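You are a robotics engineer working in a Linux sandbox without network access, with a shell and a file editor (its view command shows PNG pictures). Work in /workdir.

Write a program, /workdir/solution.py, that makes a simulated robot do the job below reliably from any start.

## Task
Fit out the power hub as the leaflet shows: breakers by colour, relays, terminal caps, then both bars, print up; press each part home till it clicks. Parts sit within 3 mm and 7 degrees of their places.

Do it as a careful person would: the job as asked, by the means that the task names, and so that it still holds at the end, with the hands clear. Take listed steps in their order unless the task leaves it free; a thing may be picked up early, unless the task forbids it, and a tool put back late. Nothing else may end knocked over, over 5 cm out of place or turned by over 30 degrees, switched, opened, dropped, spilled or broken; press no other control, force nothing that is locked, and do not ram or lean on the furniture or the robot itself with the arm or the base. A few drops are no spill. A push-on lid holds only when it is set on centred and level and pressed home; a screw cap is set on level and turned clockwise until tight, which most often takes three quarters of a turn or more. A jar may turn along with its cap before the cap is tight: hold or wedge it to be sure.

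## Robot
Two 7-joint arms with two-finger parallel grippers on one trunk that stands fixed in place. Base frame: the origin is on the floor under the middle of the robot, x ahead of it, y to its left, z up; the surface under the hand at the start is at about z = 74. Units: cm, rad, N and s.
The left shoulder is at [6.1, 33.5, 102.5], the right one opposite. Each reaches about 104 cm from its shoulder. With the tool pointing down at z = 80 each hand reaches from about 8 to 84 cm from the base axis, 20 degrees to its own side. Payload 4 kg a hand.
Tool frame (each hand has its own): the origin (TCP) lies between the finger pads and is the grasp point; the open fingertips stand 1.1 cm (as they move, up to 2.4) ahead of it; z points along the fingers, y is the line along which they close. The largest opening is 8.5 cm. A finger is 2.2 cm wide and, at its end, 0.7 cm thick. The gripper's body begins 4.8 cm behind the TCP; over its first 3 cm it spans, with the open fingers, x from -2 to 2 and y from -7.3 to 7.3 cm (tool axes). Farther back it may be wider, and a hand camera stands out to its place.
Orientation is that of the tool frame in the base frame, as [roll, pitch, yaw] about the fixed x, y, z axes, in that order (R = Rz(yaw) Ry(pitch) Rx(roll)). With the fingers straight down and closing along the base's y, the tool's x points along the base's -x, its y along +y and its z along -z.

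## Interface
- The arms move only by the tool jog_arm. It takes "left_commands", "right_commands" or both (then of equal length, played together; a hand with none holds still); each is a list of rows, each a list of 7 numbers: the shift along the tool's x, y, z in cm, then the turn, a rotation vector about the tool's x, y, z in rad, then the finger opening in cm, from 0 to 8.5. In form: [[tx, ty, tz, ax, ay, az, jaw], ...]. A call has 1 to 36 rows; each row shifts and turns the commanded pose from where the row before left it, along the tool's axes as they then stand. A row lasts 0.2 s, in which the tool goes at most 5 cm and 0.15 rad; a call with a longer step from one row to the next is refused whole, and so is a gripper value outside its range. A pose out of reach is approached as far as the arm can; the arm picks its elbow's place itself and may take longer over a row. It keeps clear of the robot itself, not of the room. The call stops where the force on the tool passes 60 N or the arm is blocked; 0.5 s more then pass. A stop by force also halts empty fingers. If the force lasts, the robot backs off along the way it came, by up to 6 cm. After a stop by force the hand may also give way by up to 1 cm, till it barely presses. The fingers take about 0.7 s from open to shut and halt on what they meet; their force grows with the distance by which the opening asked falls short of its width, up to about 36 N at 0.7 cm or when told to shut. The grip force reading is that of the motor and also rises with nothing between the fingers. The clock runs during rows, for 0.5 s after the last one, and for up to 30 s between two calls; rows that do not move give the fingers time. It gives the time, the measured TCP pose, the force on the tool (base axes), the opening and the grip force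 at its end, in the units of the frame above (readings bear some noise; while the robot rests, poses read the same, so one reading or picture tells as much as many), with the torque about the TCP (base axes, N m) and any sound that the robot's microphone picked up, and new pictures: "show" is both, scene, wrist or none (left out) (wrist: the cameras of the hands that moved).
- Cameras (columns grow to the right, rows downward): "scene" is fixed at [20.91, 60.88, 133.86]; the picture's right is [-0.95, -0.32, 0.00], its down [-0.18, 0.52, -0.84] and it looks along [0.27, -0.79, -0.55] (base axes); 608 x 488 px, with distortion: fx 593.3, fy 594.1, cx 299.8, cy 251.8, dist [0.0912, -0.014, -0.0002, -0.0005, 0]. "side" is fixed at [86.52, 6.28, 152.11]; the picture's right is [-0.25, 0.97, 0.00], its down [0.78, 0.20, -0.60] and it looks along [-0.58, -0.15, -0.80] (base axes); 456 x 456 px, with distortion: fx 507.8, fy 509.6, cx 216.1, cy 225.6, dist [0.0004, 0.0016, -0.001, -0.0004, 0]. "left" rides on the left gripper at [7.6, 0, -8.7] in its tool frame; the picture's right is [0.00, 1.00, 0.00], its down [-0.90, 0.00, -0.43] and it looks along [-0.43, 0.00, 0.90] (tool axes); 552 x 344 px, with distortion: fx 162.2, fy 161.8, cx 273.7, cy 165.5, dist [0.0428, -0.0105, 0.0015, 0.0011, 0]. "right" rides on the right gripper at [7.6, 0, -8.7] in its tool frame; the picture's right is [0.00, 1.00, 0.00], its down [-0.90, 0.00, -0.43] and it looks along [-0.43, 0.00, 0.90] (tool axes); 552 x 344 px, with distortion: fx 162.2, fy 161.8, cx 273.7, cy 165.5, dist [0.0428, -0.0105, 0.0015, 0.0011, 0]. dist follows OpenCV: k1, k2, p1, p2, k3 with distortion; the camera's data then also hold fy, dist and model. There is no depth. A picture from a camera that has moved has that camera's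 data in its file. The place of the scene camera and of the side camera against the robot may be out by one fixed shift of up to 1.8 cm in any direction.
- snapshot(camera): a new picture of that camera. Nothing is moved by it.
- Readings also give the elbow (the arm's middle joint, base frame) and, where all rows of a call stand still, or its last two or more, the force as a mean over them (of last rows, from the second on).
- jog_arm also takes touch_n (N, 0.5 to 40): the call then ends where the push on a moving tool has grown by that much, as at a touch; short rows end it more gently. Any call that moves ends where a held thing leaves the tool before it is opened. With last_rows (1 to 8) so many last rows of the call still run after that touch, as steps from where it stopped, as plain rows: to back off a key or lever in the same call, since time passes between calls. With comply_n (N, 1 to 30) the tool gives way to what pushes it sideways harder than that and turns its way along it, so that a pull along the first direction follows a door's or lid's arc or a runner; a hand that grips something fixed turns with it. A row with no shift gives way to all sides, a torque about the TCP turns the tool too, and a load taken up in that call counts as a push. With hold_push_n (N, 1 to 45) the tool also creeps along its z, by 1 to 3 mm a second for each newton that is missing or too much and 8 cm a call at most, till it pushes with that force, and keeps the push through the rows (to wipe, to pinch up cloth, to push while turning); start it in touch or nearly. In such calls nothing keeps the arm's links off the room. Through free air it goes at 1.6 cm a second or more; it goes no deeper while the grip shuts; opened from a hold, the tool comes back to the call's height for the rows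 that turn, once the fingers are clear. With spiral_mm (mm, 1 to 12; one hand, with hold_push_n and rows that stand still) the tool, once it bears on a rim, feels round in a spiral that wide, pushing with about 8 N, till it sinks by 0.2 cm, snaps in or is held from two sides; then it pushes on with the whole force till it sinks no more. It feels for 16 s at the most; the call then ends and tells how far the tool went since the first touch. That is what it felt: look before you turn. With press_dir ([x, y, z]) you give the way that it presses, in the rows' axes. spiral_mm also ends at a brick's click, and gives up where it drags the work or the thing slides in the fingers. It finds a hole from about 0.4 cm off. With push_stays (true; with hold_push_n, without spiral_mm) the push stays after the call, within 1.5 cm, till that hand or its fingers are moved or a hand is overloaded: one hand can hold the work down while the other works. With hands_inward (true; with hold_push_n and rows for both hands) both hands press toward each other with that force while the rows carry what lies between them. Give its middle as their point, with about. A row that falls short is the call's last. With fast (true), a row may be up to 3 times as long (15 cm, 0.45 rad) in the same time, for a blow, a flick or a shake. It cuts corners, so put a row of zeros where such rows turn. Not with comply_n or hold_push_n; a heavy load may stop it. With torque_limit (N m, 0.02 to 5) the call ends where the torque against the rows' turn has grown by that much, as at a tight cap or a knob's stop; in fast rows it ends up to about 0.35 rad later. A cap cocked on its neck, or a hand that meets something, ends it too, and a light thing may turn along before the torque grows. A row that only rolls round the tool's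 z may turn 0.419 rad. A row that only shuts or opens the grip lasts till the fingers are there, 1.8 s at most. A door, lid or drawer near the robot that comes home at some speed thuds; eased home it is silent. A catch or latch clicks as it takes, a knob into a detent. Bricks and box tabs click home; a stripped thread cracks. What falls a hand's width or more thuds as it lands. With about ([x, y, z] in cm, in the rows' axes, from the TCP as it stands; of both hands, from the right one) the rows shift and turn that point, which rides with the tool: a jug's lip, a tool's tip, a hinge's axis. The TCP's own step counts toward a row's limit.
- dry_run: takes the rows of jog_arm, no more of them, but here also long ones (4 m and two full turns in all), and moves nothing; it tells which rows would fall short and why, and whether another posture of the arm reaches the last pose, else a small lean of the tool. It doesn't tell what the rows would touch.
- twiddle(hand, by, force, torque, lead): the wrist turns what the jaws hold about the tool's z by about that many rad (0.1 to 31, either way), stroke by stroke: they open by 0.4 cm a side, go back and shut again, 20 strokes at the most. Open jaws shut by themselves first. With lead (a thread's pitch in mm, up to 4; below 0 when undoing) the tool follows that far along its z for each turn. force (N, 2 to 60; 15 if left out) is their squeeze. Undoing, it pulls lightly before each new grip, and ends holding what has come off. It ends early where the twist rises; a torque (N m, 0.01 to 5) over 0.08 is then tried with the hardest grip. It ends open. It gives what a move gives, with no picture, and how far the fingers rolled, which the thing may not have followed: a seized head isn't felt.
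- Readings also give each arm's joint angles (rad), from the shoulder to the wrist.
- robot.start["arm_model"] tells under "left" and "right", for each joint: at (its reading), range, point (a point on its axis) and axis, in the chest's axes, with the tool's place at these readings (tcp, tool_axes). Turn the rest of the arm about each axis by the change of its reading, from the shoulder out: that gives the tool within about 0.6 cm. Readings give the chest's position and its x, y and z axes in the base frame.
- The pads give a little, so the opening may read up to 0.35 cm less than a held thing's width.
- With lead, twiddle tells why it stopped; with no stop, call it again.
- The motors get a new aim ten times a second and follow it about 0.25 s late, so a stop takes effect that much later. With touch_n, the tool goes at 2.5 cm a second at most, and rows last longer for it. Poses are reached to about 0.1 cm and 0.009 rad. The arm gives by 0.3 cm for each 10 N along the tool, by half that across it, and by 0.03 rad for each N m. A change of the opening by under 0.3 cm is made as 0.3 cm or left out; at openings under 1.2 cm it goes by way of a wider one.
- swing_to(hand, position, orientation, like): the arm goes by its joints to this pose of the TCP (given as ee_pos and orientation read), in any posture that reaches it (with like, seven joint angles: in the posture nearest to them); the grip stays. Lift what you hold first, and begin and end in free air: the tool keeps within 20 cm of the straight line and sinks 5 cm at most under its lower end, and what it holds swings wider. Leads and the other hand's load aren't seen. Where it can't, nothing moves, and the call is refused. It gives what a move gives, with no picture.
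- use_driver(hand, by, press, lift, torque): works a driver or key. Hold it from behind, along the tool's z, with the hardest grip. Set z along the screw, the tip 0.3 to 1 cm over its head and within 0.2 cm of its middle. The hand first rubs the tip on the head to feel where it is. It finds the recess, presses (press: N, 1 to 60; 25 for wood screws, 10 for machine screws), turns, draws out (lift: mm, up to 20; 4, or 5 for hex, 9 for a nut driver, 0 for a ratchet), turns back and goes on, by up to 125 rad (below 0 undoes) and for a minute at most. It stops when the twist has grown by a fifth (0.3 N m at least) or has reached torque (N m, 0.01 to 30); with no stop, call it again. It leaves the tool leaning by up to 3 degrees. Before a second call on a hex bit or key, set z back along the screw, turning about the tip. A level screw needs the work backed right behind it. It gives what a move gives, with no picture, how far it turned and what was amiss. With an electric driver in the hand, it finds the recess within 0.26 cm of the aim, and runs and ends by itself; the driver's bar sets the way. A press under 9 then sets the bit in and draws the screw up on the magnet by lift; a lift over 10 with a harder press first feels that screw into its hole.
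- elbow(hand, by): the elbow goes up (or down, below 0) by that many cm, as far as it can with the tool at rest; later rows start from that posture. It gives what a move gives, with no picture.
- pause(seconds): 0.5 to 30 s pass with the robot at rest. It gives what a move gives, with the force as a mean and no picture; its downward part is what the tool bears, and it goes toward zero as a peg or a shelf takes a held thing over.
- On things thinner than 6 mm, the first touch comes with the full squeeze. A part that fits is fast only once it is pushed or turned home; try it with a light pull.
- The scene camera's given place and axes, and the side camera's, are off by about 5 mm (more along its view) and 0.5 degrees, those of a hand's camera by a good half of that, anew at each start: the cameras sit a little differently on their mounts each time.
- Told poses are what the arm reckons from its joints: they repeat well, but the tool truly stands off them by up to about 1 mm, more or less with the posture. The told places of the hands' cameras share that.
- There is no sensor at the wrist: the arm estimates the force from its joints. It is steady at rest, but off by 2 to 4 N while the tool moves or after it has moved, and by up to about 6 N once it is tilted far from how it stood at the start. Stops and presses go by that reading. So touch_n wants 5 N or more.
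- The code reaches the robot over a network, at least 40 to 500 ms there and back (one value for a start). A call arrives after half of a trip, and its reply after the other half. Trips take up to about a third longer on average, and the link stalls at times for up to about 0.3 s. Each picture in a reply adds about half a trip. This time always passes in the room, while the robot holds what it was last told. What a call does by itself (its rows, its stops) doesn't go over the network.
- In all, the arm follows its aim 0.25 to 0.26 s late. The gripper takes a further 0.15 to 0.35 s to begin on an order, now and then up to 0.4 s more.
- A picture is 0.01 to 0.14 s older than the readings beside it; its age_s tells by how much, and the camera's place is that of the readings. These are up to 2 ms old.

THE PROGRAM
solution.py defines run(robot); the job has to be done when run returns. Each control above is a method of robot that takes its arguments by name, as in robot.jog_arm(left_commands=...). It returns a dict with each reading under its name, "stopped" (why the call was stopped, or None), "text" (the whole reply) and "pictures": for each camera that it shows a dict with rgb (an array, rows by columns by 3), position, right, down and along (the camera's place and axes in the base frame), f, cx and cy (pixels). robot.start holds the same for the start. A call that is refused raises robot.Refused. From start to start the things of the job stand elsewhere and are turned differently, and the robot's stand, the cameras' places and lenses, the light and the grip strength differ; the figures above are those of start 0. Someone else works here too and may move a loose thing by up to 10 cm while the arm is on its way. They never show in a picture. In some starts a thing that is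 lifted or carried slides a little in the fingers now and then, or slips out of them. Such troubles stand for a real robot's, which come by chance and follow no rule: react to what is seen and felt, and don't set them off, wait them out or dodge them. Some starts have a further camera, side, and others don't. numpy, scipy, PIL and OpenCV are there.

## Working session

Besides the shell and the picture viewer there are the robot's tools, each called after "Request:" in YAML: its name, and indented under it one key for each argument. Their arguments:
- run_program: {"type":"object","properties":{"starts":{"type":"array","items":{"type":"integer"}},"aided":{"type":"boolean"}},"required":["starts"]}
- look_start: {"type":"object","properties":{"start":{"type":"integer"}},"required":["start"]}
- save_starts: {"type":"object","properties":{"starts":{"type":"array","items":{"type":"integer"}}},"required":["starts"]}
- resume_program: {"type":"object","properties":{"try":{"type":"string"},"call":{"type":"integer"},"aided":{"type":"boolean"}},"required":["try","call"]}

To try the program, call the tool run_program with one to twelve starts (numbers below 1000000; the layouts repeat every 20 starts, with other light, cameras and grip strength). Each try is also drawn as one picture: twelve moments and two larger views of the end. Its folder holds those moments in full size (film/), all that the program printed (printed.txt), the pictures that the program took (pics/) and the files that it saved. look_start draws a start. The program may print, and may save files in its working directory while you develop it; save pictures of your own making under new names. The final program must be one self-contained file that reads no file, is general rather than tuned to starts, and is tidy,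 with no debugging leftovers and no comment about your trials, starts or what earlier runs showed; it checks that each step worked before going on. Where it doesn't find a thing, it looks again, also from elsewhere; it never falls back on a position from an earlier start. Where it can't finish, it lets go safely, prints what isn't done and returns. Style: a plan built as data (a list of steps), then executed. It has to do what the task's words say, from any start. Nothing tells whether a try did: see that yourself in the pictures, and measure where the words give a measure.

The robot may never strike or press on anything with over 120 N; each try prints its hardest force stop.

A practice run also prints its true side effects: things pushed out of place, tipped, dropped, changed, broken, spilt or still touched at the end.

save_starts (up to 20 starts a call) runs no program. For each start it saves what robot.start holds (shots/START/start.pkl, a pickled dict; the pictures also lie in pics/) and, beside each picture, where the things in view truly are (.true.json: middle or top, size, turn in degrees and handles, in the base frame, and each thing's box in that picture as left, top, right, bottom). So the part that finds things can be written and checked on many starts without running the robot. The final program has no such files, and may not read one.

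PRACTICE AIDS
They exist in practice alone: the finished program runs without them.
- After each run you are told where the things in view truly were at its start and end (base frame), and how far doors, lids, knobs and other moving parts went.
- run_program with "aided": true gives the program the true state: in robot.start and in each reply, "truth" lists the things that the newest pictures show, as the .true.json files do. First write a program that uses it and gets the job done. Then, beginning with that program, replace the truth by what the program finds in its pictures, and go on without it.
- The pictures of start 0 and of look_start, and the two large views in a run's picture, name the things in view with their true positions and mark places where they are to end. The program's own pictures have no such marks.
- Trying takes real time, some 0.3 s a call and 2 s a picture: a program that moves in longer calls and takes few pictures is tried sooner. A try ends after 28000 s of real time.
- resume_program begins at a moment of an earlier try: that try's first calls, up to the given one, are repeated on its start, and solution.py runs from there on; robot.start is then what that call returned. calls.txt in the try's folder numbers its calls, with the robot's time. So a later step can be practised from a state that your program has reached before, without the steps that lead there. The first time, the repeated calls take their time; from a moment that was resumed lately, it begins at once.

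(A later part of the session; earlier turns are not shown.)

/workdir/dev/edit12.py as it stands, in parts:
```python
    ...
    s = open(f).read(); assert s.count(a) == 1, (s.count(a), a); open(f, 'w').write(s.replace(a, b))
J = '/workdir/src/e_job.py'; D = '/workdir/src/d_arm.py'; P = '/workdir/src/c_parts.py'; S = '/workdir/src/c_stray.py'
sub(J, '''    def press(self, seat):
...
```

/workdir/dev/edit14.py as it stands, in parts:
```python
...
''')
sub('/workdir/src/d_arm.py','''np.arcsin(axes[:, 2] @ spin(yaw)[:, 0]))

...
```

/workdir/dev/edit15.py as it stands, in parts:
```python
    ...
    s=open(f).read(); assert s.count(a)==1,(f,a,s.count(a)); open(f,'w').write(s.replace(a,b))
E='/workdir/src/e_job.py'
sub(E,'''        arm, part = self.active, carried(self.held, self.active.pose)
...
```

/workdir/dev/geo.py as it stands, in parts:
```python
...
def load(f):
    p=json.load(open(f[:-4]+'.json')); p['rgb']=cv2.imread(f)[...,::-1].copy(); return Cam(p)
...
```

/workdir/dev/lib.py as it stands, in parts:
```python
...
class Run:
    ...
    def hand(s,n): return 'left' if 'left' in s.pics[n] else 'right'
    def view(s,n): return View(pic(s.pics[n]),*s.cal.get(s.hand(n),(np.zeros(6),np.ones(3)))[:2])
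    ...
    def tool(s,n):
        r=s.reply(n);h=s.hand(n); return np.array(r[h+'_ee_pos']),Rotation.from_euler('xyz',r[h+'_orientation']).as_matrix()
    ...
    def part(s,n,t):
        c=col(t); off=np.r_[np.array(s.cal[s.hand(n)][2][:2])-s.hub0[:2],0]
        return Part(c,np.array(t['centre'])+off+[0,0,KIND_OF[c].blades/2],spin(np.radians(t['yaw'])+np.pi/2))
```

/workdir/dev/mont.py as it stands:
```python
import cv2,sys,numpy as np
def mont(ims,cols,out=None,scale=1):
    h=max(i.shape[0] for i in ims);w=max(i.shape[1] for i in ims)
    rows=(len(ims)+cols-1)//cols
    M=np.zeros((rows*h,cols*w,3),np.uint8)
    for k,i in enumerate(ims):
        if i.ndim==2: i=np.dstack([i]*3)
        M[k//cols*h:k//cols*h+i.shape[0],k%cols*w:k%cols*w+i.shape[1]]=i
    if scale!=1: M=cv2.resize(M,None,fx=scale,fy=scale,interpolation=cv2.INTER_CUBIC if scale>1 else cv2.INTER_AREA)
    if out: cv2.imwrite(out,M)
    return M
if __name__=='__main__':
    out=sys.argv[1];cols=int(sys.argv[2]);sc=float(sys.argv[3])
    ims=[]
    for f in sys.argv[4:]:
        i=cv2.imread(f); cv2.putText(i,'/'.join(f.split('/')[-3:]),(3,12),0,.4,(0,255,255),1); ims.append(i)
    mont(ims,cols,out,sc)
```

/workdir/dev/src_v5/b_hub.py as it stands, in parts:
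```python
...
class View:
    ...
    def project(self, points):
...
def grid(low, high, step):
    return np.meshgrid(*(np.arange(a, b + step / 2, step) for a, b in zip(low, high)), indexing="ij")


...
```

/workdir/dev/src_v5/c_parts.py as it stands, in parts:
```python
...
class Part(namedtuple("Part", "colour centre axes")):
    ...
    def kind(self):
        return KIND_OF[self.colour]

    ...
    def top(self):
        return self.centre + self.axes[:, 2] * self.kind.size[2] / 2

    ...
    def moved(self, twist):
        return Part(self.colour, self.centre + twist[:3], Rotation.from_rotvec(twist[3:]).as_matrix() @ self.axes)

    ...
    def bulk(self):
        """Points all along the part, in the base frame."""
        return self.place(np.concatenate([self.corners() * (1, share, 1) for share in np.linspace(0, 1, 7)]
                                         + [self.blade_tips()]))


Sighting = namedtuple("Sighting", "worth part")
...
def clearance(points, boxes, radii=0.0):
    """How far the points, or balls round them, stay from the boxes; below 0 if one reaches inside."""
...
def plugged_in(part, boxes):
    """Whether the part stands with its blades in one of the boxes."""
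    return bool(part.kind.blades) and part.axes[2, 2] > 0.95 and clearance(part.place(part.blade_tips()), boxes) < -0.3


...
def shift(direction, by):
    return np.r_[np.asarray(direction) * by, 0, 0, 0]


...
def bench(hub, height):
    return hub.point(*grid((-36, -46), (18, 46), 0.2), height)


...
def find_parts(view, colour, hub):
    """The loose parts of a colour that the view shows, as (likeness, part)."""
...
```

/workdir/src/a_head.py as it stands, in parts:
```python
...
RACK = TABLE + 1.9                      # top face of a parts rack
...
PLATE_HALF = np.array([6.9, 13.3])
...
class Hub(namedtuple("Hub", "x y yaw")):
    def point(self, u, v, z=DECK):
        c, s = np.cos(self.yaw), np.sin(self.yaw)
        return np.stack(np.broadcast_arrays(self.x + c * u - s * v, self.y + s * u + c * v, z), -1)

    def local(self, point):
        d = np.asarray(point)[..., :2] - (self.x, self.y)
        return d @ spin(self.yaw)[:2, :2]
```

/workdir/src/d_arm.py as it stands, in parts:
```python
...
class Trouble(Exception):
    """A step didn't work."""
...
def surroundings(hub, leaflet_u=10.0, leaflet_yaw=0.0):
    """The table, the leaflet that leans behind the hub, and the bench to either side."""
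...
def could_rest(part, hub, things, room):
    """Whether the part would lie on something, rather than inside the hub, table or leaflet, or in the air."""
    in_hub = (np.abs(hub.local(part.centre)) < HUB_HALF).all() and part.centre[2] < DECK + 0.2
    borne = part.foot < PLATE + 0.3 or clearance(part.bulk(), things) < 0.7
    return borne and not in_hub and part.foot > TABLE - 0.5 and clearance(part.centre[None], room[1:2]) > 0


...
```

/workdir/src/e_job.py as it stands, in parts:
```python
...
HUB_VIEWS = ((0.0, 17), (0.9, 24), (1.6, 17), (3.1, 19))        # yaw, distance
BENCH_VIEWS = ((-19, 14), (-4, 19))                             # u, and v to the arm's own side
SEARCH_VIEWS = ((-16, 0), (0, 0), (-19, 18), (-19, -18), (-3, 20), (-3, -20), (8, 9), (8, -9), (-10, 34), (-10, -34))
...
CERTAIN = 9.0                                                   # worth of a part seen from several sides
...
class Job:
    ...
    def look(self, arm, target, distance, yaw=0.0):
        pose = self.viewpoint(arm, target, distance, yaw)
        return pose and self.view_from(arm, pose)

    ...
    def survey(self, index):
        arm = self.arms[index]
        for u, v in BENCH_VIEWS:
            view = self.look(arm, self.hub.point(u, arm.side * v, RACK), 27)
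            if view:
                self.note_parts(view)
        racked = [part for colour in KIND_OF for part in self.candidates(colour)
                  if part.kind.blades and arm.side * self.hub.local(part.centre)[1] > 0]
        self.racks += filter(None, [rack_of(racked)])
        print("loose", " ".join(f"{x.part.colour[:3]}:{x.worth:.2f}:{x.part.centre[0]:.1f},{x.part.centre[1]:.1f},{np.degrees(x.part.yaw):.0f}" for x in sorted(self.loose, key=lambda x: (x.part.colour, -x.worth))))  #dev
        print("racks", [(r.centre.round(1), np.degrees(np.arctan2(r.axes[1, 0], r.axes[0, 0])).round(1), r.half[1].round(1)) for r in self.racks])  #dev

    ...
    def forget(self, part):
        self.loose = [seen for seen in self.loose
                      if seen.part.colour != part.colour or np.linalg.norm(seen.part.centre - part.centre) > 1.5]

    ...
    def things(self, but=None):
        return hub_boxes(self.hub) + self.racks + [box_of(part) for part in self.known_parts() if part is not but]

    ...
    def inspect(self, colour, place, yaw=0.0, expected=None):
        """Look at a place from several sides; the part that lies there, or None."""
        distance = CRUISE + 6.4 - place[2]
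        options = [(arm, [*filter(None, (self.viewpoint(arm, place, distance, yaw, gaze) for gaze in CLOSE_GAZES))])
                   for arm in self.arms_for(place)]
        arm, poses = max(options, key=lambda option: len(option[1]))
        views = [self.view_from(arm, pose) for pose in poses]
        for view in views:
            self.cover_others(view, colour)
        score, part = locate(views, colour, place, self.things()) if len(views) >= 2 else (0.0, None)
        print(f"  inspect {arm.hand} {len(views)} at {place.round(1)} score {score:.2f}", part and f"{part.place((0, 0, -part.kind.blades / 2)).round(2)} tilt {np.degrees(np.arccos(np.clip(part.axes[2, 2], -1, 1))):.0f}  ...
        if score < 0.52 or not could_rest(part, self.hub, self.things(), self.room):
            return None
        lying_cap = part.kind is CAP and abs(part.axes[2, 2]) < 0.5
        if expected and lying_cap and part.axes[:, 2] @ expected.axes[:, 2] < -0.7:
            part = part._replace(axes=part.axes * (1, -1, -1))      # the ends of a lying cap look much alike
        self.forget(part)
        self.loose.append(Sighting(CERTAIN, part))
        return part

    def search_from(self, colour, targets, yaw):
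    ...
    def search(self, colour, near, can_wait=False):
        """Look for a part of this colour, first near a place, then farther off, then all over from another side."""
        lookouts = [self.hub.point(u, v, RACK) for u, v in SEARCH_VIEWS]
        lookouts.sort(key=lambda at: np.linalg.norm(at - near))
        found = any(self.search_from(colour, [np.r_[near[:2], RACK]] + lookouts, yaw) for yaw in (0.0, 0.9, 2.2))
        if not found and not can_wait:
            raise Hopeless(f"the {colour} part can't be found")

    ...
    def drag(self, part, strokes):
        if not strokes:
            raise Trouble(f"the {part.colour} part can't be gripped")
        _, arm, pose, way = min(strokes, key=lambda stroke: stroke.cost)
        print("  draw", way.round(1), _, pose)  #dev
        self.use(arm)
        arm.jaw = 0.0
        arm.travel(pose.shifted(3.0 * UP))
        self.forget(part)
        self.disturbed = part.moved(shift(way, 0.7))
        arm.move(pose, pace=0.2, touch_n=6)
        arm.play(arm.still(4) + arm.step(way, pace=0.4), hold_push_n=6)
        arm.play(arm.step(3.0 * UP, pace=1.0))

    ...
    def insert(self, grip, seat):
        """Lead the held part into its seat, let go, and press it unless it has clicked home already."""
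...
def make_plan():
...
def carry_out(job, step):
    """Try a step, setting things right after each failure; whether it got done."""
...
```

```bash
cd /workdir && cat > dev/edit16.py <<'EOF'
def sub(f,a,b):
    s=open(f).read(); assert s.count(a)==1,(f,a,s.count(a)); open(f,'w').write(s.replace(a,b))
E='/workdir/src/e_job.py'
sub(E,'''        if score < 0.52 or not could_rest(part, self.hub, self.things(), self.room):
            return None
''','''        like_paper = colour == "white" and self.hub.local(place)[0] > PLATE_HALF[0]     # the leaflet stands there
        if score < (0.68 if like_paper else 0.52) or not could_rest(part, self.hub, self.things(), self.room):
            return None
''')
sub(E,'''        self.loose.append(Sighting(CERTAIN, part))
''','''        self.loose.insert(0, Sighting(CERTAIN, part))
''')
sub(E,'''        if not strokes:
            raise Trouble(f"the {part.colour} part can't be gripped")
''','''        self.forget(part)
        if not strokes:
            raise Trouble(f"the {part.colour} part can't be gripped")
''')
sub(E,'''        self.forget(part)
        self.disturbed = part.moved(shift(way, 0.7))
''','''        self.disturbed = part.moved(shift(way, 0.7))
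''')
EOF
python3 dev/edit16.py; awk '/== Seat\(colour=.blue., u=3/{f=1} /== Seat\(colour=.red/{f=0} f' runs/031_start57/log.txt | cut -c1-250; grep -B12 -A8 "didn't stay" runs/031_start68/log.txt | cut -c1-200
```

```text
== Seat(colour='blue', u=3.0, v=6.2)
  look left 0.02 moved [1.18 1.29 0.  ] 99.7 at [67.16 41.28 77.15] yaw 101.0 rack 0.0
Could not yet fit the blue relay at 6.2 cm in the far row: the blue part isn't where it was
loose bla:0.55:52.6,-18.4,8 blu:0.46:66.0,40.4,92 blu:0.44:62.8,40.8,17 blu:0.42:72.3,-25.1,105 blu:0.35:72.9,-27.4,127 red:0.76:55.3,9.1,-10 whi:0.82:56.0,-6.3,171 whi:0.78:46.4,-12.3,173
racks [(array([61.2, 18. , 75. ]), np.float64(-79.0), np.float64(11.3)), (array([ 61.8, -25.7,  75. ]), np.float64(89.4), np.float64(14.4))]
loose bla:0.80:52.8,-18.3,-6 blu:0.71:72.8,-25.8,90 blu:0.46:66.0,40.4,92 blu:0.44:62.8,40.8,17 blu:0.33:74.5,20.0,72 blu:0.33:74.6,22.5,71 red:0.76:55.3,9.1,-10 whi:0.90:46.6,-12.1,173 whi:0.82:56.0,-6.3,171 whi:0.24:83.3,11.4,176
racks [(array([61.2, 18. , 75. ]), np.float64(-79.0), np.float64(11.3)), (array([ 61.8, -25.7,  75. ]), np.float64(89.4), np.float64(14.4))]
== Seat(colour='blue', u=3.0, v=6.2)
  look left 0.71 moved [-0.89  1.11  0.  ] -232.9 at [65.13 41.51 77.15] yaw -141.3 rack 0.0
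Could not yet fit the blue relay at 6.2 cm in the far row: the blue part can't be gripped where it stands
  spots [42. 41. 76.] []
  spots [58. 28. 76.] []
  spots [49. 12. 76.] []
  spots [65. 14. 76.] [(3.0, array([74.1, 20.7]))]
  inspect left 4 at [74.1 20.7 76.3] score 0.74 [74.48 20.73 76.47] tilt 0 foot 74.62 []
== Seat(colour='blue', u=3.0, v=6.2)
  look left 0.84 moved [ 0.04 -0.    0.  ] 0.2 at [74.52 20.73 77.07] yaw -79.0 rack 0.0
  grip gap 2.61 off [-0.02 -0.    0.03] F [ 1.04 -1.42  0.6 ] lean 0.20>0.20 yaw 0.19>4.71 cost 3.4
  gripped 0.61 [ 0.02 -0.03  0.01] turn [-0.    -0.002 -0.   ]
  held 0.56 shift [-0.09 -0.09  0.02] turn [0.    0.012 0.001] marks 7/7 [-0.07  0.05] 0.000
  lead (0, 0) aim 0.65 depth 0.34 off [ 0.09 -0.06] F [ 0.14 -1.39  0.91]
  lead (0, 0) aim 1.10 depth 0.39 off [ 0.07 -0.06] F [-2.67  0.26  6.49]
  lead (0, 0) aim 1.55 depth 0.78 off [ 0.06 -0.06] F [-2.62  0.03  6.18]
  press 0.42/4(-3,-1) 0.41/11(-5,0) 0.33/15(-4,-0) -0.08/17(-2,-2) ['snap'] lean 0.21 aim [-0.3  0.1 -1.9]
== Seat(colour='blue', u=-3.0, v=6.2)
Could not yet fit the blue relay at 6.2 cm in the near row: the blue part can't be gripped
loose bla:0.51:52.5,-18.4,2 blu:0.47:65.9,40.3,117 blu:0.43:63.4,40.4,-4 blu:0.41:72.3,-25.0,105 blu:0.35:72.9,-27.3,125 red:0.76:55.3,9.1,-9 whi:0.82:56.0,-6.3,171 whi:0.78:46.4,-12.3,173
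racks [(array([61.2, 18. , 75. ]), np.float64(-79.0), np.float64(11.3)), (array([ 61.8, -25.7,  75. ]), np.float64(89.4), np.float64(14.4))]
loose bla:0.80:52.9,-18.3,-6 blu:0.68:72.8,-25.8,89 blu:0.47:65.9,40.3,117 blu:0.43:63.4,40.4,-4 red:0.76:55.3,9.1,-9 whi:0.90:46.6,-12.1,173 whi:0.82:56.0,-6.3,171 whi:0.26:83.3,11.8,-4
racks [(array([61.2, 18. , 75. ]), np.float64(-79.0), np.float64(11.3)), (array([ 61.8, -25.7,  75. ]), np.float64(89.4), np.float64(14.4))]
== Seat(colour='blue', u=-3.0, v=6.2)
  look right 0.61 moved [-0.06  0.01  0.  ] -1.5 at [ 72.76 -25.82  77.15] yaw 87.9 rack 1.4
  grip gap 2.61 off [ 0.04 -0.06  0.1 ] F [ 1.03 -0.37  0.21] lean 0.00>0.00 yaw -3.15>-1.57 cost 0.9
  gripped 0.69 [-0.03 -0.05  0.01] turn [ 0.     0.005 -0.001]
  rack (2629, np.float32(0.213), np.float32(0.09))
  held 0.90 shift [-0.07  0.05  0.2 ] turn [-0.     0.002  0.002] marks 5/5 [ 0.01 -0.07] -0.000
  lead (0, 0) aim 0.65 depth 0.35 off [ 0.06 -0.11] F [-0.41 -1.51  2.67]
  lead (0, 0) aim 1.10 depth 0.40 off [ 0.04 -0.11] F [-3.41 -2.97  9.54]
  lead (0, 0) aim 1.55 depth 0.83 off [ 0.09 -0.09] F [-3.6  -3.1   8.31]
  press 0.37/4(-1,-3) 0.37/11(-3,-4) 0.30/18(-3,-4) 0.24/23(-4,-5) -0.19/23(-1,-3) ['snap'] lean -0.00 aim [-0.4 -0.2 -2.3]
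  check Seat(colour='blue', u=3.0, v=6.2) 0.97 0.26
  check Seat(colour='blue', u=-3.0, v=6.2) 0.93 0.3
== Seat(colour='white', u=3.0, v=-3.8)
  look right 0.90 moved [-0.15  0.1   0.  ] -0.0 at [56.15 -1.97 74.5 ] yaw 3.8 rack 0.0
  grip gap 1.6 off [-0.04  0.04  0.  ] F [-1.29 -0.73 -0.47] lean -0.10>-0.10 yaw -1.50>-1.58 cost 6.4
  gripped 0.89 [-0.01  0.11 -0.01] turn [-0.     0.     0.004]
  DROPPED at [63.4 -4.9 87.1]
Could not yet fit the white bar at -3.8 cm in the far row: DROPPED
  spots [63. -5. 76.] []
  spots [68. -1. 76.] [(0.2, array([77.9,  7.7])), (-0.1, array([74.5, 10.2])), (-0.1, array([74.7, 10.4])), (-0.1, array([74.9, 10.5]))]
  inspect left 4 at [77.9  7.7 76.3] score 0.55 [81.81  0.83 75.27] tilt 90 foot 74.47 []
== Seat(colour='white', u=3.0, v=-3.8)
  draw [-2.3 -3.9  0. ] 7.39699876908611 Pose(at=array([81.23580481,  1.8229191 , 78.0282512 ]), yaw=np.float64(2.0943951023931953), lean=-0.5)
  inspect right 2 at [80.2 -1.9 75.3] score 0.60 [ 86.07 -12.18  79.02] tilt 7 foot 78.30 []
Could not yet fit the white bar at -3.8 cm in the far row: the part didn't stay where it was put
  spots [80. -2. 76.] [(1.0, array([83.7, -3.7])), (0.9, array([81.5,  2.9])), (0.8, array([80.3,  6.7])), (0.5, array([85.5, 10.1]))]
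  inspect right 1 at [83.7 -3.7 76.3] score 0.00 None []
  inspect right 1 at [81.5  2.9 76.3] score 0.00 None []
  spots [ 76. -10.  76.] []
  spots [76.  8. 76.] [(1.0, array([79.9,  7.3])), (0.7, array([85.5,  9.3])), (0.7, array([85.7,  9.3])), (0.5, array([85.8, 13.3]))]
  inspect left 3 at [79.9  7.3 76.3] score 0.60 [80.78  7.62 75.25] tilt 0 foot 74.75 []
  inspect left 1 at [85.5  9.3 76.3] score 0.00 None []
  spots [68. -1. 76.] [(0.2, array([78.2, 11.9])), (-0.2, array([74.1,  9.8])), (-0.2, array([74.3, 10. ])), (-0.2, array([74.5, 10.2]))]
```

```bash
cd /workdir && awk '/== Seat\(colour=.blue., u=3/{f=1} /== Seat\(colour=.red/{f=0} f' runs/033_start76/log.txt | grep -E "look|Could|inspect|grip gap" | cut -c1-170; python3 - <<'EOF'
import glob,re
for f in sorted(glob.glob('/workdir/runs/0[123][0-9]_*/log.txt')):
    t=open(f).read(); c=re.search(r'cal left \[.*?\] \[(.*?)\]',t)
    if not c: continue
    hx,hy,_=map(float,c[1].split())
    for m in re.finditer(r'look \w+ ([\d.]+) moved .*? at \[(.*?)\]',t):
        x,y,z=map(float,m[2].split())
        if abs(y-hy)>33: print(f.split('/')[3],m[1],x,y,z,'v',round(y-hy,1))
EOF
ls runs/031_start57/pics | wc -l; grep -n "def bench" -A8 src/*.py | cut -c1-160; grep -n "def find_parts" -A26 src/c_parts.py | cut -c1-160
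```

```text
  look left 0.51 moved [0.25 0.74 0.  ] 89.0 at [69.28 40.69 77.15] yaw 179.6 rack 0.0
  grip gap 0.0 off [ 0.08 -0.06  0.01] F [ 0.73 -0.63 -0.13] lean 0.25>0.25 yaw 1.56>-0.00 cost 8.9
Could not yet fit the blue relay at 6.2 cm in the far row: the fingers closed to 0.0 cm instead of 2.6
  inspect left 4 at [79.5 19.7 76.3] score 0.76 [79.45 19.69 76.46] tilt 0 foot 74.61 []
  inspect left 4 at [82.2 21.3 77.1] score 0.81 [83.12 21.88 76.5 ] tilt 0 foot 74.65 []
  look left 0.84 moved [-0.02 -0.01  0.  ] 0.4 at [83.1  21.87 77.1 ] yaw -81.8 rack 0.0
  grip gap 2.6 off [-0.02 -0.05  0.08] F [1.64 0.8  0.36] lean 0.25>0.25 yaw 0.14>-0.00 cost 4.5
  inspect left 4 at [51.6  3.  76.6] score 0.75 [51.65  2.86 75.85] tilt 0 foot 74.00 []
  look left 0.61 moved [ 0.06 -0.01  0.  ] 0.9 at [51.71  2.85 76.45] yaw -89.8 rack 0.0
  grip gap 2.6 off [ 0.05 -0.03  0.  ] F [ 0.4  -0.58 -0.09] lean 0.25>0.25 yaw 1.57>-0.00 cost 7.2
  look right 0.66 moved [-0.24  0.16  0.  ] -4.4 at [ 70.71 -25.47  77.15] yaw 75.7 rack 1.3
  grip gap 2.6 off [0.02 0.01 0.01] F [-0.74  1.8   1.17] lean -0.15>-0.15 yaw -3.37>-1.57 cost 2.8
019_start170 0.65 48.93 46.69 77.15 v 47.7
019_start174 0.48 58.73 40.85 77.15 v 46.8
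019_start174 0.75 59.31 42.02 77.15 v 48.0
019_start177 0.41 63.6 41.08 77.15 v 47.0
019_start177 0.64 63.88 41.72 77.15 v 47.6
020_start170 0.85 26.38 -35.03 75.0 v -34.0
028_start57 0.43 64.15 40.43 77.15 v 46.5
031_start57 0.02 67.16 41.28 77.15 v 47.3
031_start57 0.71 65.13 41.51 77.15 v 47.6
033_start76 0.51 69.28 40.69 77.15 v 46.7
238
src/c_parts.py:247:def bench(hub, height):
src/c_parts.py-248-    return hub.point(*grid((-36, -46), (18, 46), 0.2), height)
src/c_parts.py-249-
src/c_parts.py-250-
src/c_parts.py-251-def best_guess(view, tint, poses):
src/c_parts.py-252-    return max(poses, key=lambda part: likeness(view, part, tint))
src/c_parts.py-253-
src/c_parts.py-254-
src/c_parts.py-255-def find_parts(view, colour, hub):
255:def find_parts(view, colour, hub):
256-    """The loose parts of a colour that the view shows, as (likeness, part)."""
257-    kind, tint, wood = KIND_OF[colour], colour_map(view, colour), colour_map(view, "wood")
258-    turns = {BREAKER: np.arange(12) / 12, RELAY: np.arange(4) / 8, CAP: [0.0], BAR: np.arange(36) / 36}[kind]
259-    found = []
260-    for strength, spot in colour_spots([view], [tint], kind, bench(hub, kind.rest - kind.size[2] / 2)):
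261-        if strength < 1:
262-            break
263-        part = best_guess(view, tint, [upright(colour, spot, kind.rest, np.pi * t) for t in turns])
264-        part, _ = fit_outline([view], [tint], part, LEVEL_FREEDOMS)
265-        found.append((likeness(view, part, tint, wood), relay_by_its_print(view, part) if kind is RELAY else part))
266-    return found
267-
268-
269-def relay_by_its_print(view, part):
270-    """The relay turned so that the two lines printed on it run along its v axis."""
271-    across, along = grid((-0.1, -0.9), (0.1, 0.9), 0.05)
272-    strip = np.dstack([across, along, np.full(along.shape, RELAY.size[2] / 2)])
273-    return min((part, part.moved(turn(UP, np.pi / 2))),
274-               key=lambda relay: view.sample(view.rgb, view.project(relay.place(strip))).mean())
275-
276-
277-def look_closely(view, part):
278-    """A part that was seen from afar, as a near view shows it: (likeness, part)."""
279-    tint = colour_map(view, part.colour)
280-    most, step = {BREAKER: (0.6, 0.06), RELAY: (0.8, 0.08), CAP: (0.0, 1.0), BAR: (0.12, 0.015)}[part.kind]
281-    shifts = np.dstack(grid((-1.2, -1.2), (1.2, 1.2), 0.1)).reshape(-1, 2) @ np.eye(2, 3)
```

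Request:
look_start:
  start: 57

```text
clock: 0.0
left_ee_pos: [44.47, 11.76, 110.34]
left_orientation: [3.142, 0.0, -3.142]
left_contact_force: [0.0, 0.2, 0.2]
left_ft_torque: [-0.03, -0.02, 0.0]
left_finger_gap: 8.51
left_gripper_force: 0.0
left_joint angles: [0.15, 0.349, -0.529, 1.299, 0.175, 1.539, 2.484]
left_elbow: [20.0, 31.51, 142.09]
right_ee_pos: [41.38, -20.18, 110.72]
right_orientation: [3.138, 0.001, 3.14]
right_contact_force: [0.0, 0.0, 0.0]
right_ft_torque: [0.0, 0.0, 0.0]
right_finger_gap: 8.51
right_gripper_force: 0.0
right_joint angles: [-0.476, 0.307, -1.115, 1.475, 0.272, 1.527, 2.508]
right_elbow: [16.41, -39.42, 142.78]
chest position: [-0.01, -0.0, 102.5]
chest axes: [[1.0, 0.0, 0.0], [0.0, 1.0, 0.0], [0.0, 0.0, 1.0]]
pictures: runs/034_start57/pics/000_scene.png, runs/034_start57/pics/000_right.png, runs/034_start57/pics/000_left.png, runs/034_start57/pics/000_side.png
```

View /workdir/runs/034_start57/pics/000_left.png

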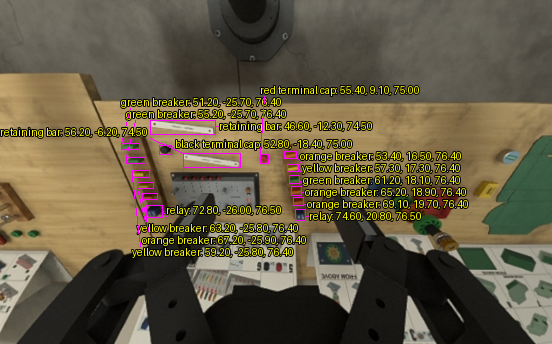

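```bash
cd /workdir && python3 - <<'EOF'
import glob,json,numpy as np,re
H={0:(52.5,-6),1:(52.5,-1),2:(52.5,-6),3:(52.5,4),4:(52.5,4),5:(57.5,-6),6:(62.5,-1),7:(62.5,-6),8:(67.5,-1),9:(62.5,-1),10:(52.5,-1),11:(57.5,4),12:(57.5,-6),13:(52.5,-6),14:(62.5,-6),15:(52.5,4),16:(72.5,-6),17:(67.5,-6),18:(62.5,-6),19:(62.5,4)}
R={}
for s in range(20):
    for f in glob.glob(f'shots/{s}/**/*.true.json',recursive=True):
        j=json.load(open(f)); j=j if isinstance(j,list) else j.get('things',j.get('truth'))
        for t in j:
            c=t.get('centre') or t.get('middle'); k=t['name'].split()[-1]
            R.setdefault(k,set()).add((round(c[0]-H[s][0],1),round(c[1]-H[s][1],1),s))
for k,v in R.items():
    a=np.array(sorted(v)); print(k,len(a),'u',a[:,0].min(),a[:,0].max(),'|v|',np.abs(a[:,1]).min(),np.abs(a[:,1]).max())
print(sorted(R['relay'],key=lambda r:r[2]))
EOF
```

```text
relay 40 u -1.4 7.6 |v| 17.4 26.9
breaker 200 u -22.8 2.0 |v| 14.7 29.1
cap 40 u -25.2 -10.6 |v| 2.0 20.8
bar 40 u -21.9 -8.0 |v| 0.2 9.9
[(1.5, -21.3, 0), (3.1, 23.1, 0), (3.4, -18.2, 1), (3.5, 20.3, 1), (1.6, 21.8, 2), (2.1, -21.0, 2), (0.6, -19.8, 3), (0.5, 20.3, 3), (5.1, -20.9, 4), (-0.4, 20.8, 4), (-0.5, -19.3, 5), (7.1, 20.5, 5), (3.2, -19.1, 6), (2.5, 20.6, 6), (2.4, 22.6, 7), (2.9, -19.0, 7), (-0.1, 26.0, 8), (3.4, -20.2, 8), (-0.5, -18.4, 9), (5.6, 23.0, 9), (7.0, 26.9, 10), (4.6, -18.9, 10), (-1.2, -22.6, 11), (6.7, 20.2, 11), (1.5, 22.7, 12), (4.2, -20.3, 12), (3.8, -18.2, 13), (5.3, 23.8, 13), (7.6, 17.4, 14), (-0.5, -22.5, 14), (2.2, -20.9, 15), (2.8, 22.9, 15), (6.9, 25.7, 16), (-1.4, -19.5, 16), (5.3, -19.9, 17), (7.1, 26.8, 17), (4.8, 23.1, 18), (7.0, -21.3, 18), (2.9, 18.9, 19), (1.5, -19.7, 19)]
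```

```bash
cd /workdir && grep -n "def plugged_in" -A8 src/*.py | cut -d- -f3- | cut -c1-160; grep -n "def rack_of" -A22 src/*.py | cut -d- -f3- | cut -c1-160; ls runs/031_start57/pics | head -30 | tr '\n' ' '; cat dev/lib.py | head -40; awk '/== Seat\(colour=.blue., u=3/{f=1} /== Seat\(colour=.red/{f=0} f' runs/033_start76/log.txt | grep draw
```

```text
src/c_parts.py:67:def plugged_in(part, boxes):
    """Whether the part stands with its blades in one of the boxes."""
    return bool(part.kind.blades) and part.axes[2, 2] > 0.95 and clearance(part.place(part.blade_tips()), boxes) < -0.3


def upright(colour, xy, top, yaw):
    return Part(colour, np.r_[xy[:2], top - KIND_OF[colour].size[2] / 2], spin(yaw))


src/c_parts.py:312:def rack_of(parts):
    """The rack in which most of these parts stand in a row, with a margin round it; or None."""
    places = np.array([part.centre[:2] for part in parts])
    row = []
    for a, b in combinations(places, 2):
        across = np.abs((places - a) @ square_to(b - a))
        row = max(row, places[across < 0.45], key=len)
    if len(row) < 3:
        return None
    along = np.linalg.svd(row - row.mean(0))[2][0]
    reach = (row - row.mean(0)) @ along
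    middle = row.mean(0) + along * (reach.max() + reach.min()) / 2
    return Box(np.r_[middle, (TABLE + RACK) / 2], spin(np.arctan2(-along[0], along[1])),
               np.array([2.75, np.ptp(reach) / 2 + 3.3, (RACK - TABLE) / 2]))


def squared_in_rack(part, racks):
    """A part that stands in one of the racks, with the rack's yaw, which is known more exactly."""
    for rack in reversed(racks):
        off = wrap(np.arctan2(rack.axes[1, 0], rack.axes[0, 0]) - part.yaw, np.pi)
        if abs(off) < 0.1 and plugged_in(part, [rack]):
            return part.moved(turn(UP, off))
    return part
000_left.json 000_left.png 000_right.json 000_right.png 000_scene.json 000_scene.png 000_side.json 000_side.png 004_left.json 004_left.png 005_left.json 005_left.png 007_left.json 007_left.png 008_left.json 008_left.png 010_left.json 010_left.png 011_left.json 011_left.png 013_left.json 013_left.png 014_left.json 014_left.png 016_left.json 016_left.png 019_right.json 019_right.png 020_right.json 020_right.png import glob,json,pickle,cv2,numpy as np,time,sys
src=''.join(open(f).read() for f in sorted(glob.glob('/workdir/src/[a-z]_*.py')))
exec(compile(src,'sol','exec'))
from mont import mont
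np.set_printoptions(precision=3,suppress=True,linewidth=160)
def pic(f):
    p=json.load(open(f[:-4]+'.json')); p['rgb']=cv2.imread(f)[...,::-1].copy(); return p
HT=pickle.load(open('/workdir/dev/hubs_true.pkl','rb'))
def draw(v,parts,zoom=5,r=45,cols=((0,255,0),(255,0,255),(255,255,0)),tint=None):
    c=v.project(parts[0].centre).round().astype(int)
    im=v.picture['rgb'][...,::-1] if tint is None else np.dstack([(tint*255).astype(np.uint8)]*3)
    M=np.array([[zoom,0,-(c[0]-r)*zoom+(zoom-1)/2],[0,zoom,-(c[1]-r)*zoom+(zoom-1)/2]],float)
    o=cv2.warpAffine(np.ascontiguousarray(im),M,(2*r*zoom,)*2,flags=cv2.INTER_CUBIC)
    for p,k in zip(parts,cols):
        for q in outline(v,p,.1)[1]: cv2.circle(o,tuple(int(round(x)) for x in M@np.r_[q,1]),1,k,-1)
    return o
COL={'relay':'blue','retaining bar':'white'}
col=lambda t:COL.get(t['name'],t['name'].split()[0])
class Run:
    def __init__(s,d):
        import re,os
        s.d=d; s.L={n:(name,k,r) for n,name,k,r in pickle.load(open(d+'/log.pkl','rb'))}
        s.start=int(re.search(r'start(\d+)',d).group(1)); s.hub0=Hub(*HT[s.start%20],0); s.cal={}
        s.pics={int(os.path.basename(f).split('_')[0]):f for f in sorted(glob.glob(d+'/pics/*.png')) if 'left' in f or 'right' in f}; s.pics.pop(0,None)
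        s.pics=dict(zip([n for n,(name,k,r) in s.L.items() if k.get('show','none')!='none' or name=='snapshot'],[s.pics[n] for n in sorted(s.pics)]))
        txt=open(d+('/log.txt' if os.path.exists(d+'/log.txt') else '/printed.txt')).read()
        for h in('left','right'):
            m=re.search(r'cal %s \[(.*?)\] \[(.*?)\] \[(.*?)\]'%h,txt,re.S)
            if m: f,hb,w=[np.array(g.split(),float) for g in m.groups()]; s.cal[h]=(f,w,Hub(*hb))
    def hand(s,n): return 'left' if 'left' in s.pics[n] else 'right'
    def view(s,n): return View(pic(s.pics[n]),*s.cal.get(s.hand(n),(np.zeros(6),np.ones(3)))[:2])
    def reply(s,n):
        while 'clock' not in s.L[n][2]: n-=1
        return s.L[n][2]
    def tool(s,n):
        r=s.reply(n);h=s.hand(n); return np.array(r[h+'_ee_pos']),Rotation.from_euler('xyz',r[h+'_orientation']).as_matrix()
    def holding(s,n): return s.reply(n)[s.hand(n)+'_gripper_force']>15 and s.reply(n)[s.hand(n)+'_finger_gap']>.5
    def near(s,n,drop=3):
        p=s.tool(n)[0]-[0,0,drop]; t=min(s.L[n][2]['truth'],key=lambda t:np.linalg.norm(np.array(t['centre'])-p)); return t,np.linalg.norm(np.array(t['centre'])-p)
    def part(s,n,t):
  draw [3.9 2.2 0. ] 1.7999999999999998 Pose(at=array([78.74466542, 19.69066219, 80.45586813]), yaw=np.float64(0.0), lean=0.3)
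```

```bash
cd /workdir/dev && cat > t35.py <<'EOF'
from lib import *
ims=[]
for d,truth in (('031_start57',(74.6,20.8)),('033_start76',(79.4,19.7))):
    R=Run('../runs/'+d); ns=[n for n in sorted(R.pics) if R.hand(n)=='left'][:9]
    first=[n for n in sorted(R.pics) if R.hand(n)=='right'][0]
    ns=[n for n in ns if n<first][-1:]
    for n in ns:
        v=R.view(n); print(d,n,R.tool(n)[0],[(round(float(s),2),p.centre.round(1)) for s,p in find_parts(v,'blue',R.cal['left'][2])])
        im=v.picture['rgb'][...,::-1].copy(); c=v.project(np.r_[truth,77.2]).round().astype(int); cv2.circle(im,tuple(c),18,(255,0,255),1); ims.append(im)
cv2.imwrite('../v/a.png',cv2.resize(np.vstack(ims),None,fx=1.5,fy=1.5))
EOF
python3 t35.py
```

```text
031_start57 11 [66.83 13.08 93.93] [(0.61, array([ 72.4, -25. ,  77.2])), (0.55, array([ 73. , -27.5,  77.2])), (0.49, array([64. , 39.6, 77.2])), (0.52, array([66. , 40. , 77.2]))]
033_start76 11 [57.11  8.05 93.97] [(0.55, array([69.1, 39.9, 77.2])), (0.64, array([68. , 40.7, 77.2])), (0.69, array([ 70.8, -25.3,  77.2])), (0.67, array([ 70.8, -26.2,  77.2]))]
```

View /workdir/v/a.png

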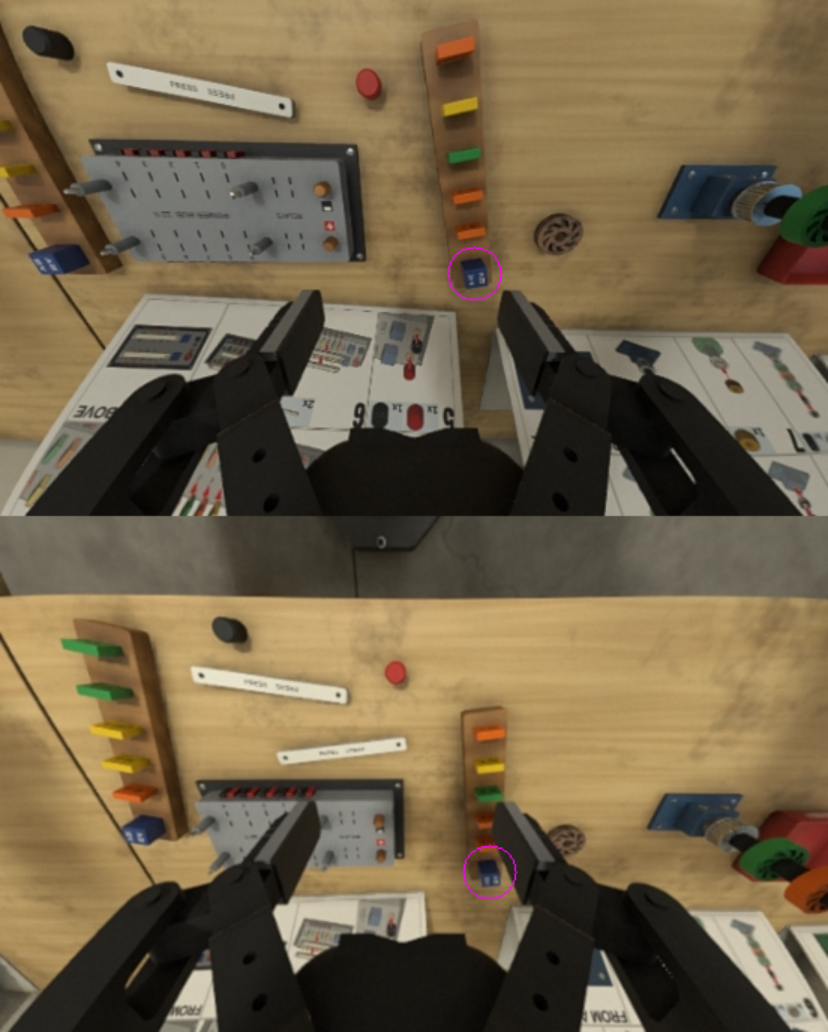

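```bash
cd /workdir && sed -n 48,60p src/b_hub.py | cut -c1-150; sed -n 222,248p src/c_parts.py | cut -c1-150; sed -n 64,70p src/c_parts.py; grep -n "plugged_in" src/*.py | cut -c1-170
```

```text
    def unhidden(self, pixels):
        """Which pixels lie in the part of the picture that neither the fingers nor other things cover."""
        x, y = np.moveaxis((pixels - self.centre) / self.focal, -1, 0)
        height, width = self.picture["rgb"].shape[:2]
        inside = (pixels > 2).all(-1) & (pixels[..., 0] < width - 3) & (pixels[..., 1] < height - 3)
        columns, rows = np.moveaxis(np.clip(np.round(pixels), 0, (width - 1, height - 1)).astype(int), -1, 0)
        return inside & (y < 0.06 + 0.3 * ramp(np.abs(x), 0.6, 1.0)) & (self.covered[rows, columns] == 0)


def grid(low, high, step):
    return np.meshgrid(*(np.arange(a, b + step / 2, step) for a, b in zip(low, high)), indexing="ij")


    return np.r_[0, 0, 0, np.asarray(axis) * by]


LEVEL_FREEDOMS = (shift((1, 0, 0), 1.0), shift((0, 1, 0), 1.0), turn(UP, 0.3))


def colour_spots(views, tints, kind, points):
    """Those of a level grid of points at which the colour gathers, as (strength, point), the best first."""
    cell, pixels = np.linalg.norm(points[1, 0] - points[0, 0]), [view.project(points) for view in views]
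    seen = np.array([view.unhidden(at) for view, at in zip(views, pixels)])
    colour = np.array([view.sample(tint, at) for view, tint, at in zip(views, tints, pixels)])
    flat = (((colour * seen).sum(0) / np.maximum(seen.sum(0), len(views) / 2)) ** len(views)).astype(np.float32)
    if kind is BAR:
        responses = []
        for yaw in np.arange(0, np.pi, np.pi / 36):
            a, b = np.moveaxis(np.abs(Hub(0, 0, yaw).local(np.dstack(grid((-9.6,) * 2, (9.6,) * 2, cell)))), -1, 0)
            inner, outer = (a < 0.7) & (b < 7.8), (a < 1.9) & (b < 9.2) & ((a > 1.3) | (b > 8.3))
            responses.append(cv2.filter2D(flat, -1, (inner / inner.sum() - outer / outer.sum()).astype(np.float32)))
        response = np.max(responses, 0) / 0.45
    else:
        response = (cv2.GaussianBlur(flat, (0, 0), 0.6 / cell) - cv2.GaussianBlur(flat, (0, 0), 1.8 / cell)) / 0.17
    tops = (response >= cv2.dilate(response, np.ones((11, 11), np.uint8))) & (response > 0.4)
    return sorted(zip(response[tops], points[tops]), key=lambda spot: -spot[0])[:14]


def bench(hub, height):
    return hub.point(*grid((-36, -46), (18, 46), 0.2), height)
    return least


def plugged_in(part, boxes):
    """Whether the part stands with its blades in one of the boxes."""
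    return bool(part.kind.blades) and part.axes[2, 2] > 0.95 and clearance(part.place(part.blade_tips()), boxes) < -0.3

src/c_parts.py:67:def plugged_in(part, boxes):
src/c_parts.py:332:        if abs(off) < 0.1 and plugged_in(part, [rack]):
src/c_stray.py:117:        plugged = plugged_in(turned, boxes)
src/e_job.py:304:        racked = plugged_in(part, self.racks)
src/e_job.py:383:        return clearance(part.bulk(), obstacles) < 4.0 and not plugged_in(part, obstacles)
```

```bash
cd /workdir && cat > dev/edit17.py <<'EOF'
def sub(f,a,b):
    s=open(f).read(); assert s.count(a)==1,(f,a,s.count(a)); open(f,'w').write(s.replace(a,b))
E='/workdir/src/e_job.py'
sub('/workdir/src/c_parts.py','''def bench(hub, height):
    return hub.point(*grid((-36, -46), (18, 46), 0.2), height)''','''def bench(hub, height):
    """A grid over this job's stretch of the bench; other kits lie to either side of it."""
    return hub.point(*grid((-36, -39), (18, 39), 0.2), height)''')
sub(E,'''BENCH_VIEWS = ((-19, 14), (-4, 19))                             # u, and v to the arm's own side''',
'''BENCH_VIEWS = ((-19, 14, 0.0), (-4, 19, 0.0), (0, 22, 1.5))     # u, v to the arm's own side, yaw''')
sub(E,'''        for u, v in BENCH_VIEWS:
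            view = self.look(arm, self.hub.point(u, arm.side * v, RACK), 27)''','''        for u, v, yaw in BENCH_VIEWS:
            view = self.look(arm, self.hub.point(u, arm.side * v, RACK), 27, yaw)''')
sub(E,'''        return clearance(part.bulk(), obstacles) < 4.0 and not plugged_in(part, obstacles)''',
'''        racked = part.kind.blades and part.stands and abs(part.top[2] - part.kind.rest) < 0.35
        return clearance(part.bulk(), obstacles) < 4.0 and not racked and not plugged_in(part, obstacles)''')
sub('/workdir/src/d_arm.py','''rather than inside the hub, table or leaflet, or in the air."""''','''rather than in the air or inside the hub or its surroundings."""''')
sub('/workdir/src/d_arm.py','clearance(part.centre[None], room[1:2])','clearance(part.centre[None], room[1:])')
EOF
python3 dev/edit17.py; sed -n 1,45p src/c_parts.py | grep -A3 "def top\|def stands"; cat > dev/surveyonly.py <<'EOF'

def _run(robot):
    job, plan = Job(robot), make_plan()
    for step in plan[:6]: carry_out(job, step)
    print('The hub: surveyed')
EOF
python3 dev/build.py dev surveyonly
```

```text
    def top(self):
        return self.centre + self.axes[:, 2] * self.kind.size[2] / 2

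    @property
--
    def stands(self):
        return self.axes[2, 2] > 0.995

    def place(self, points):
2014 lines
```

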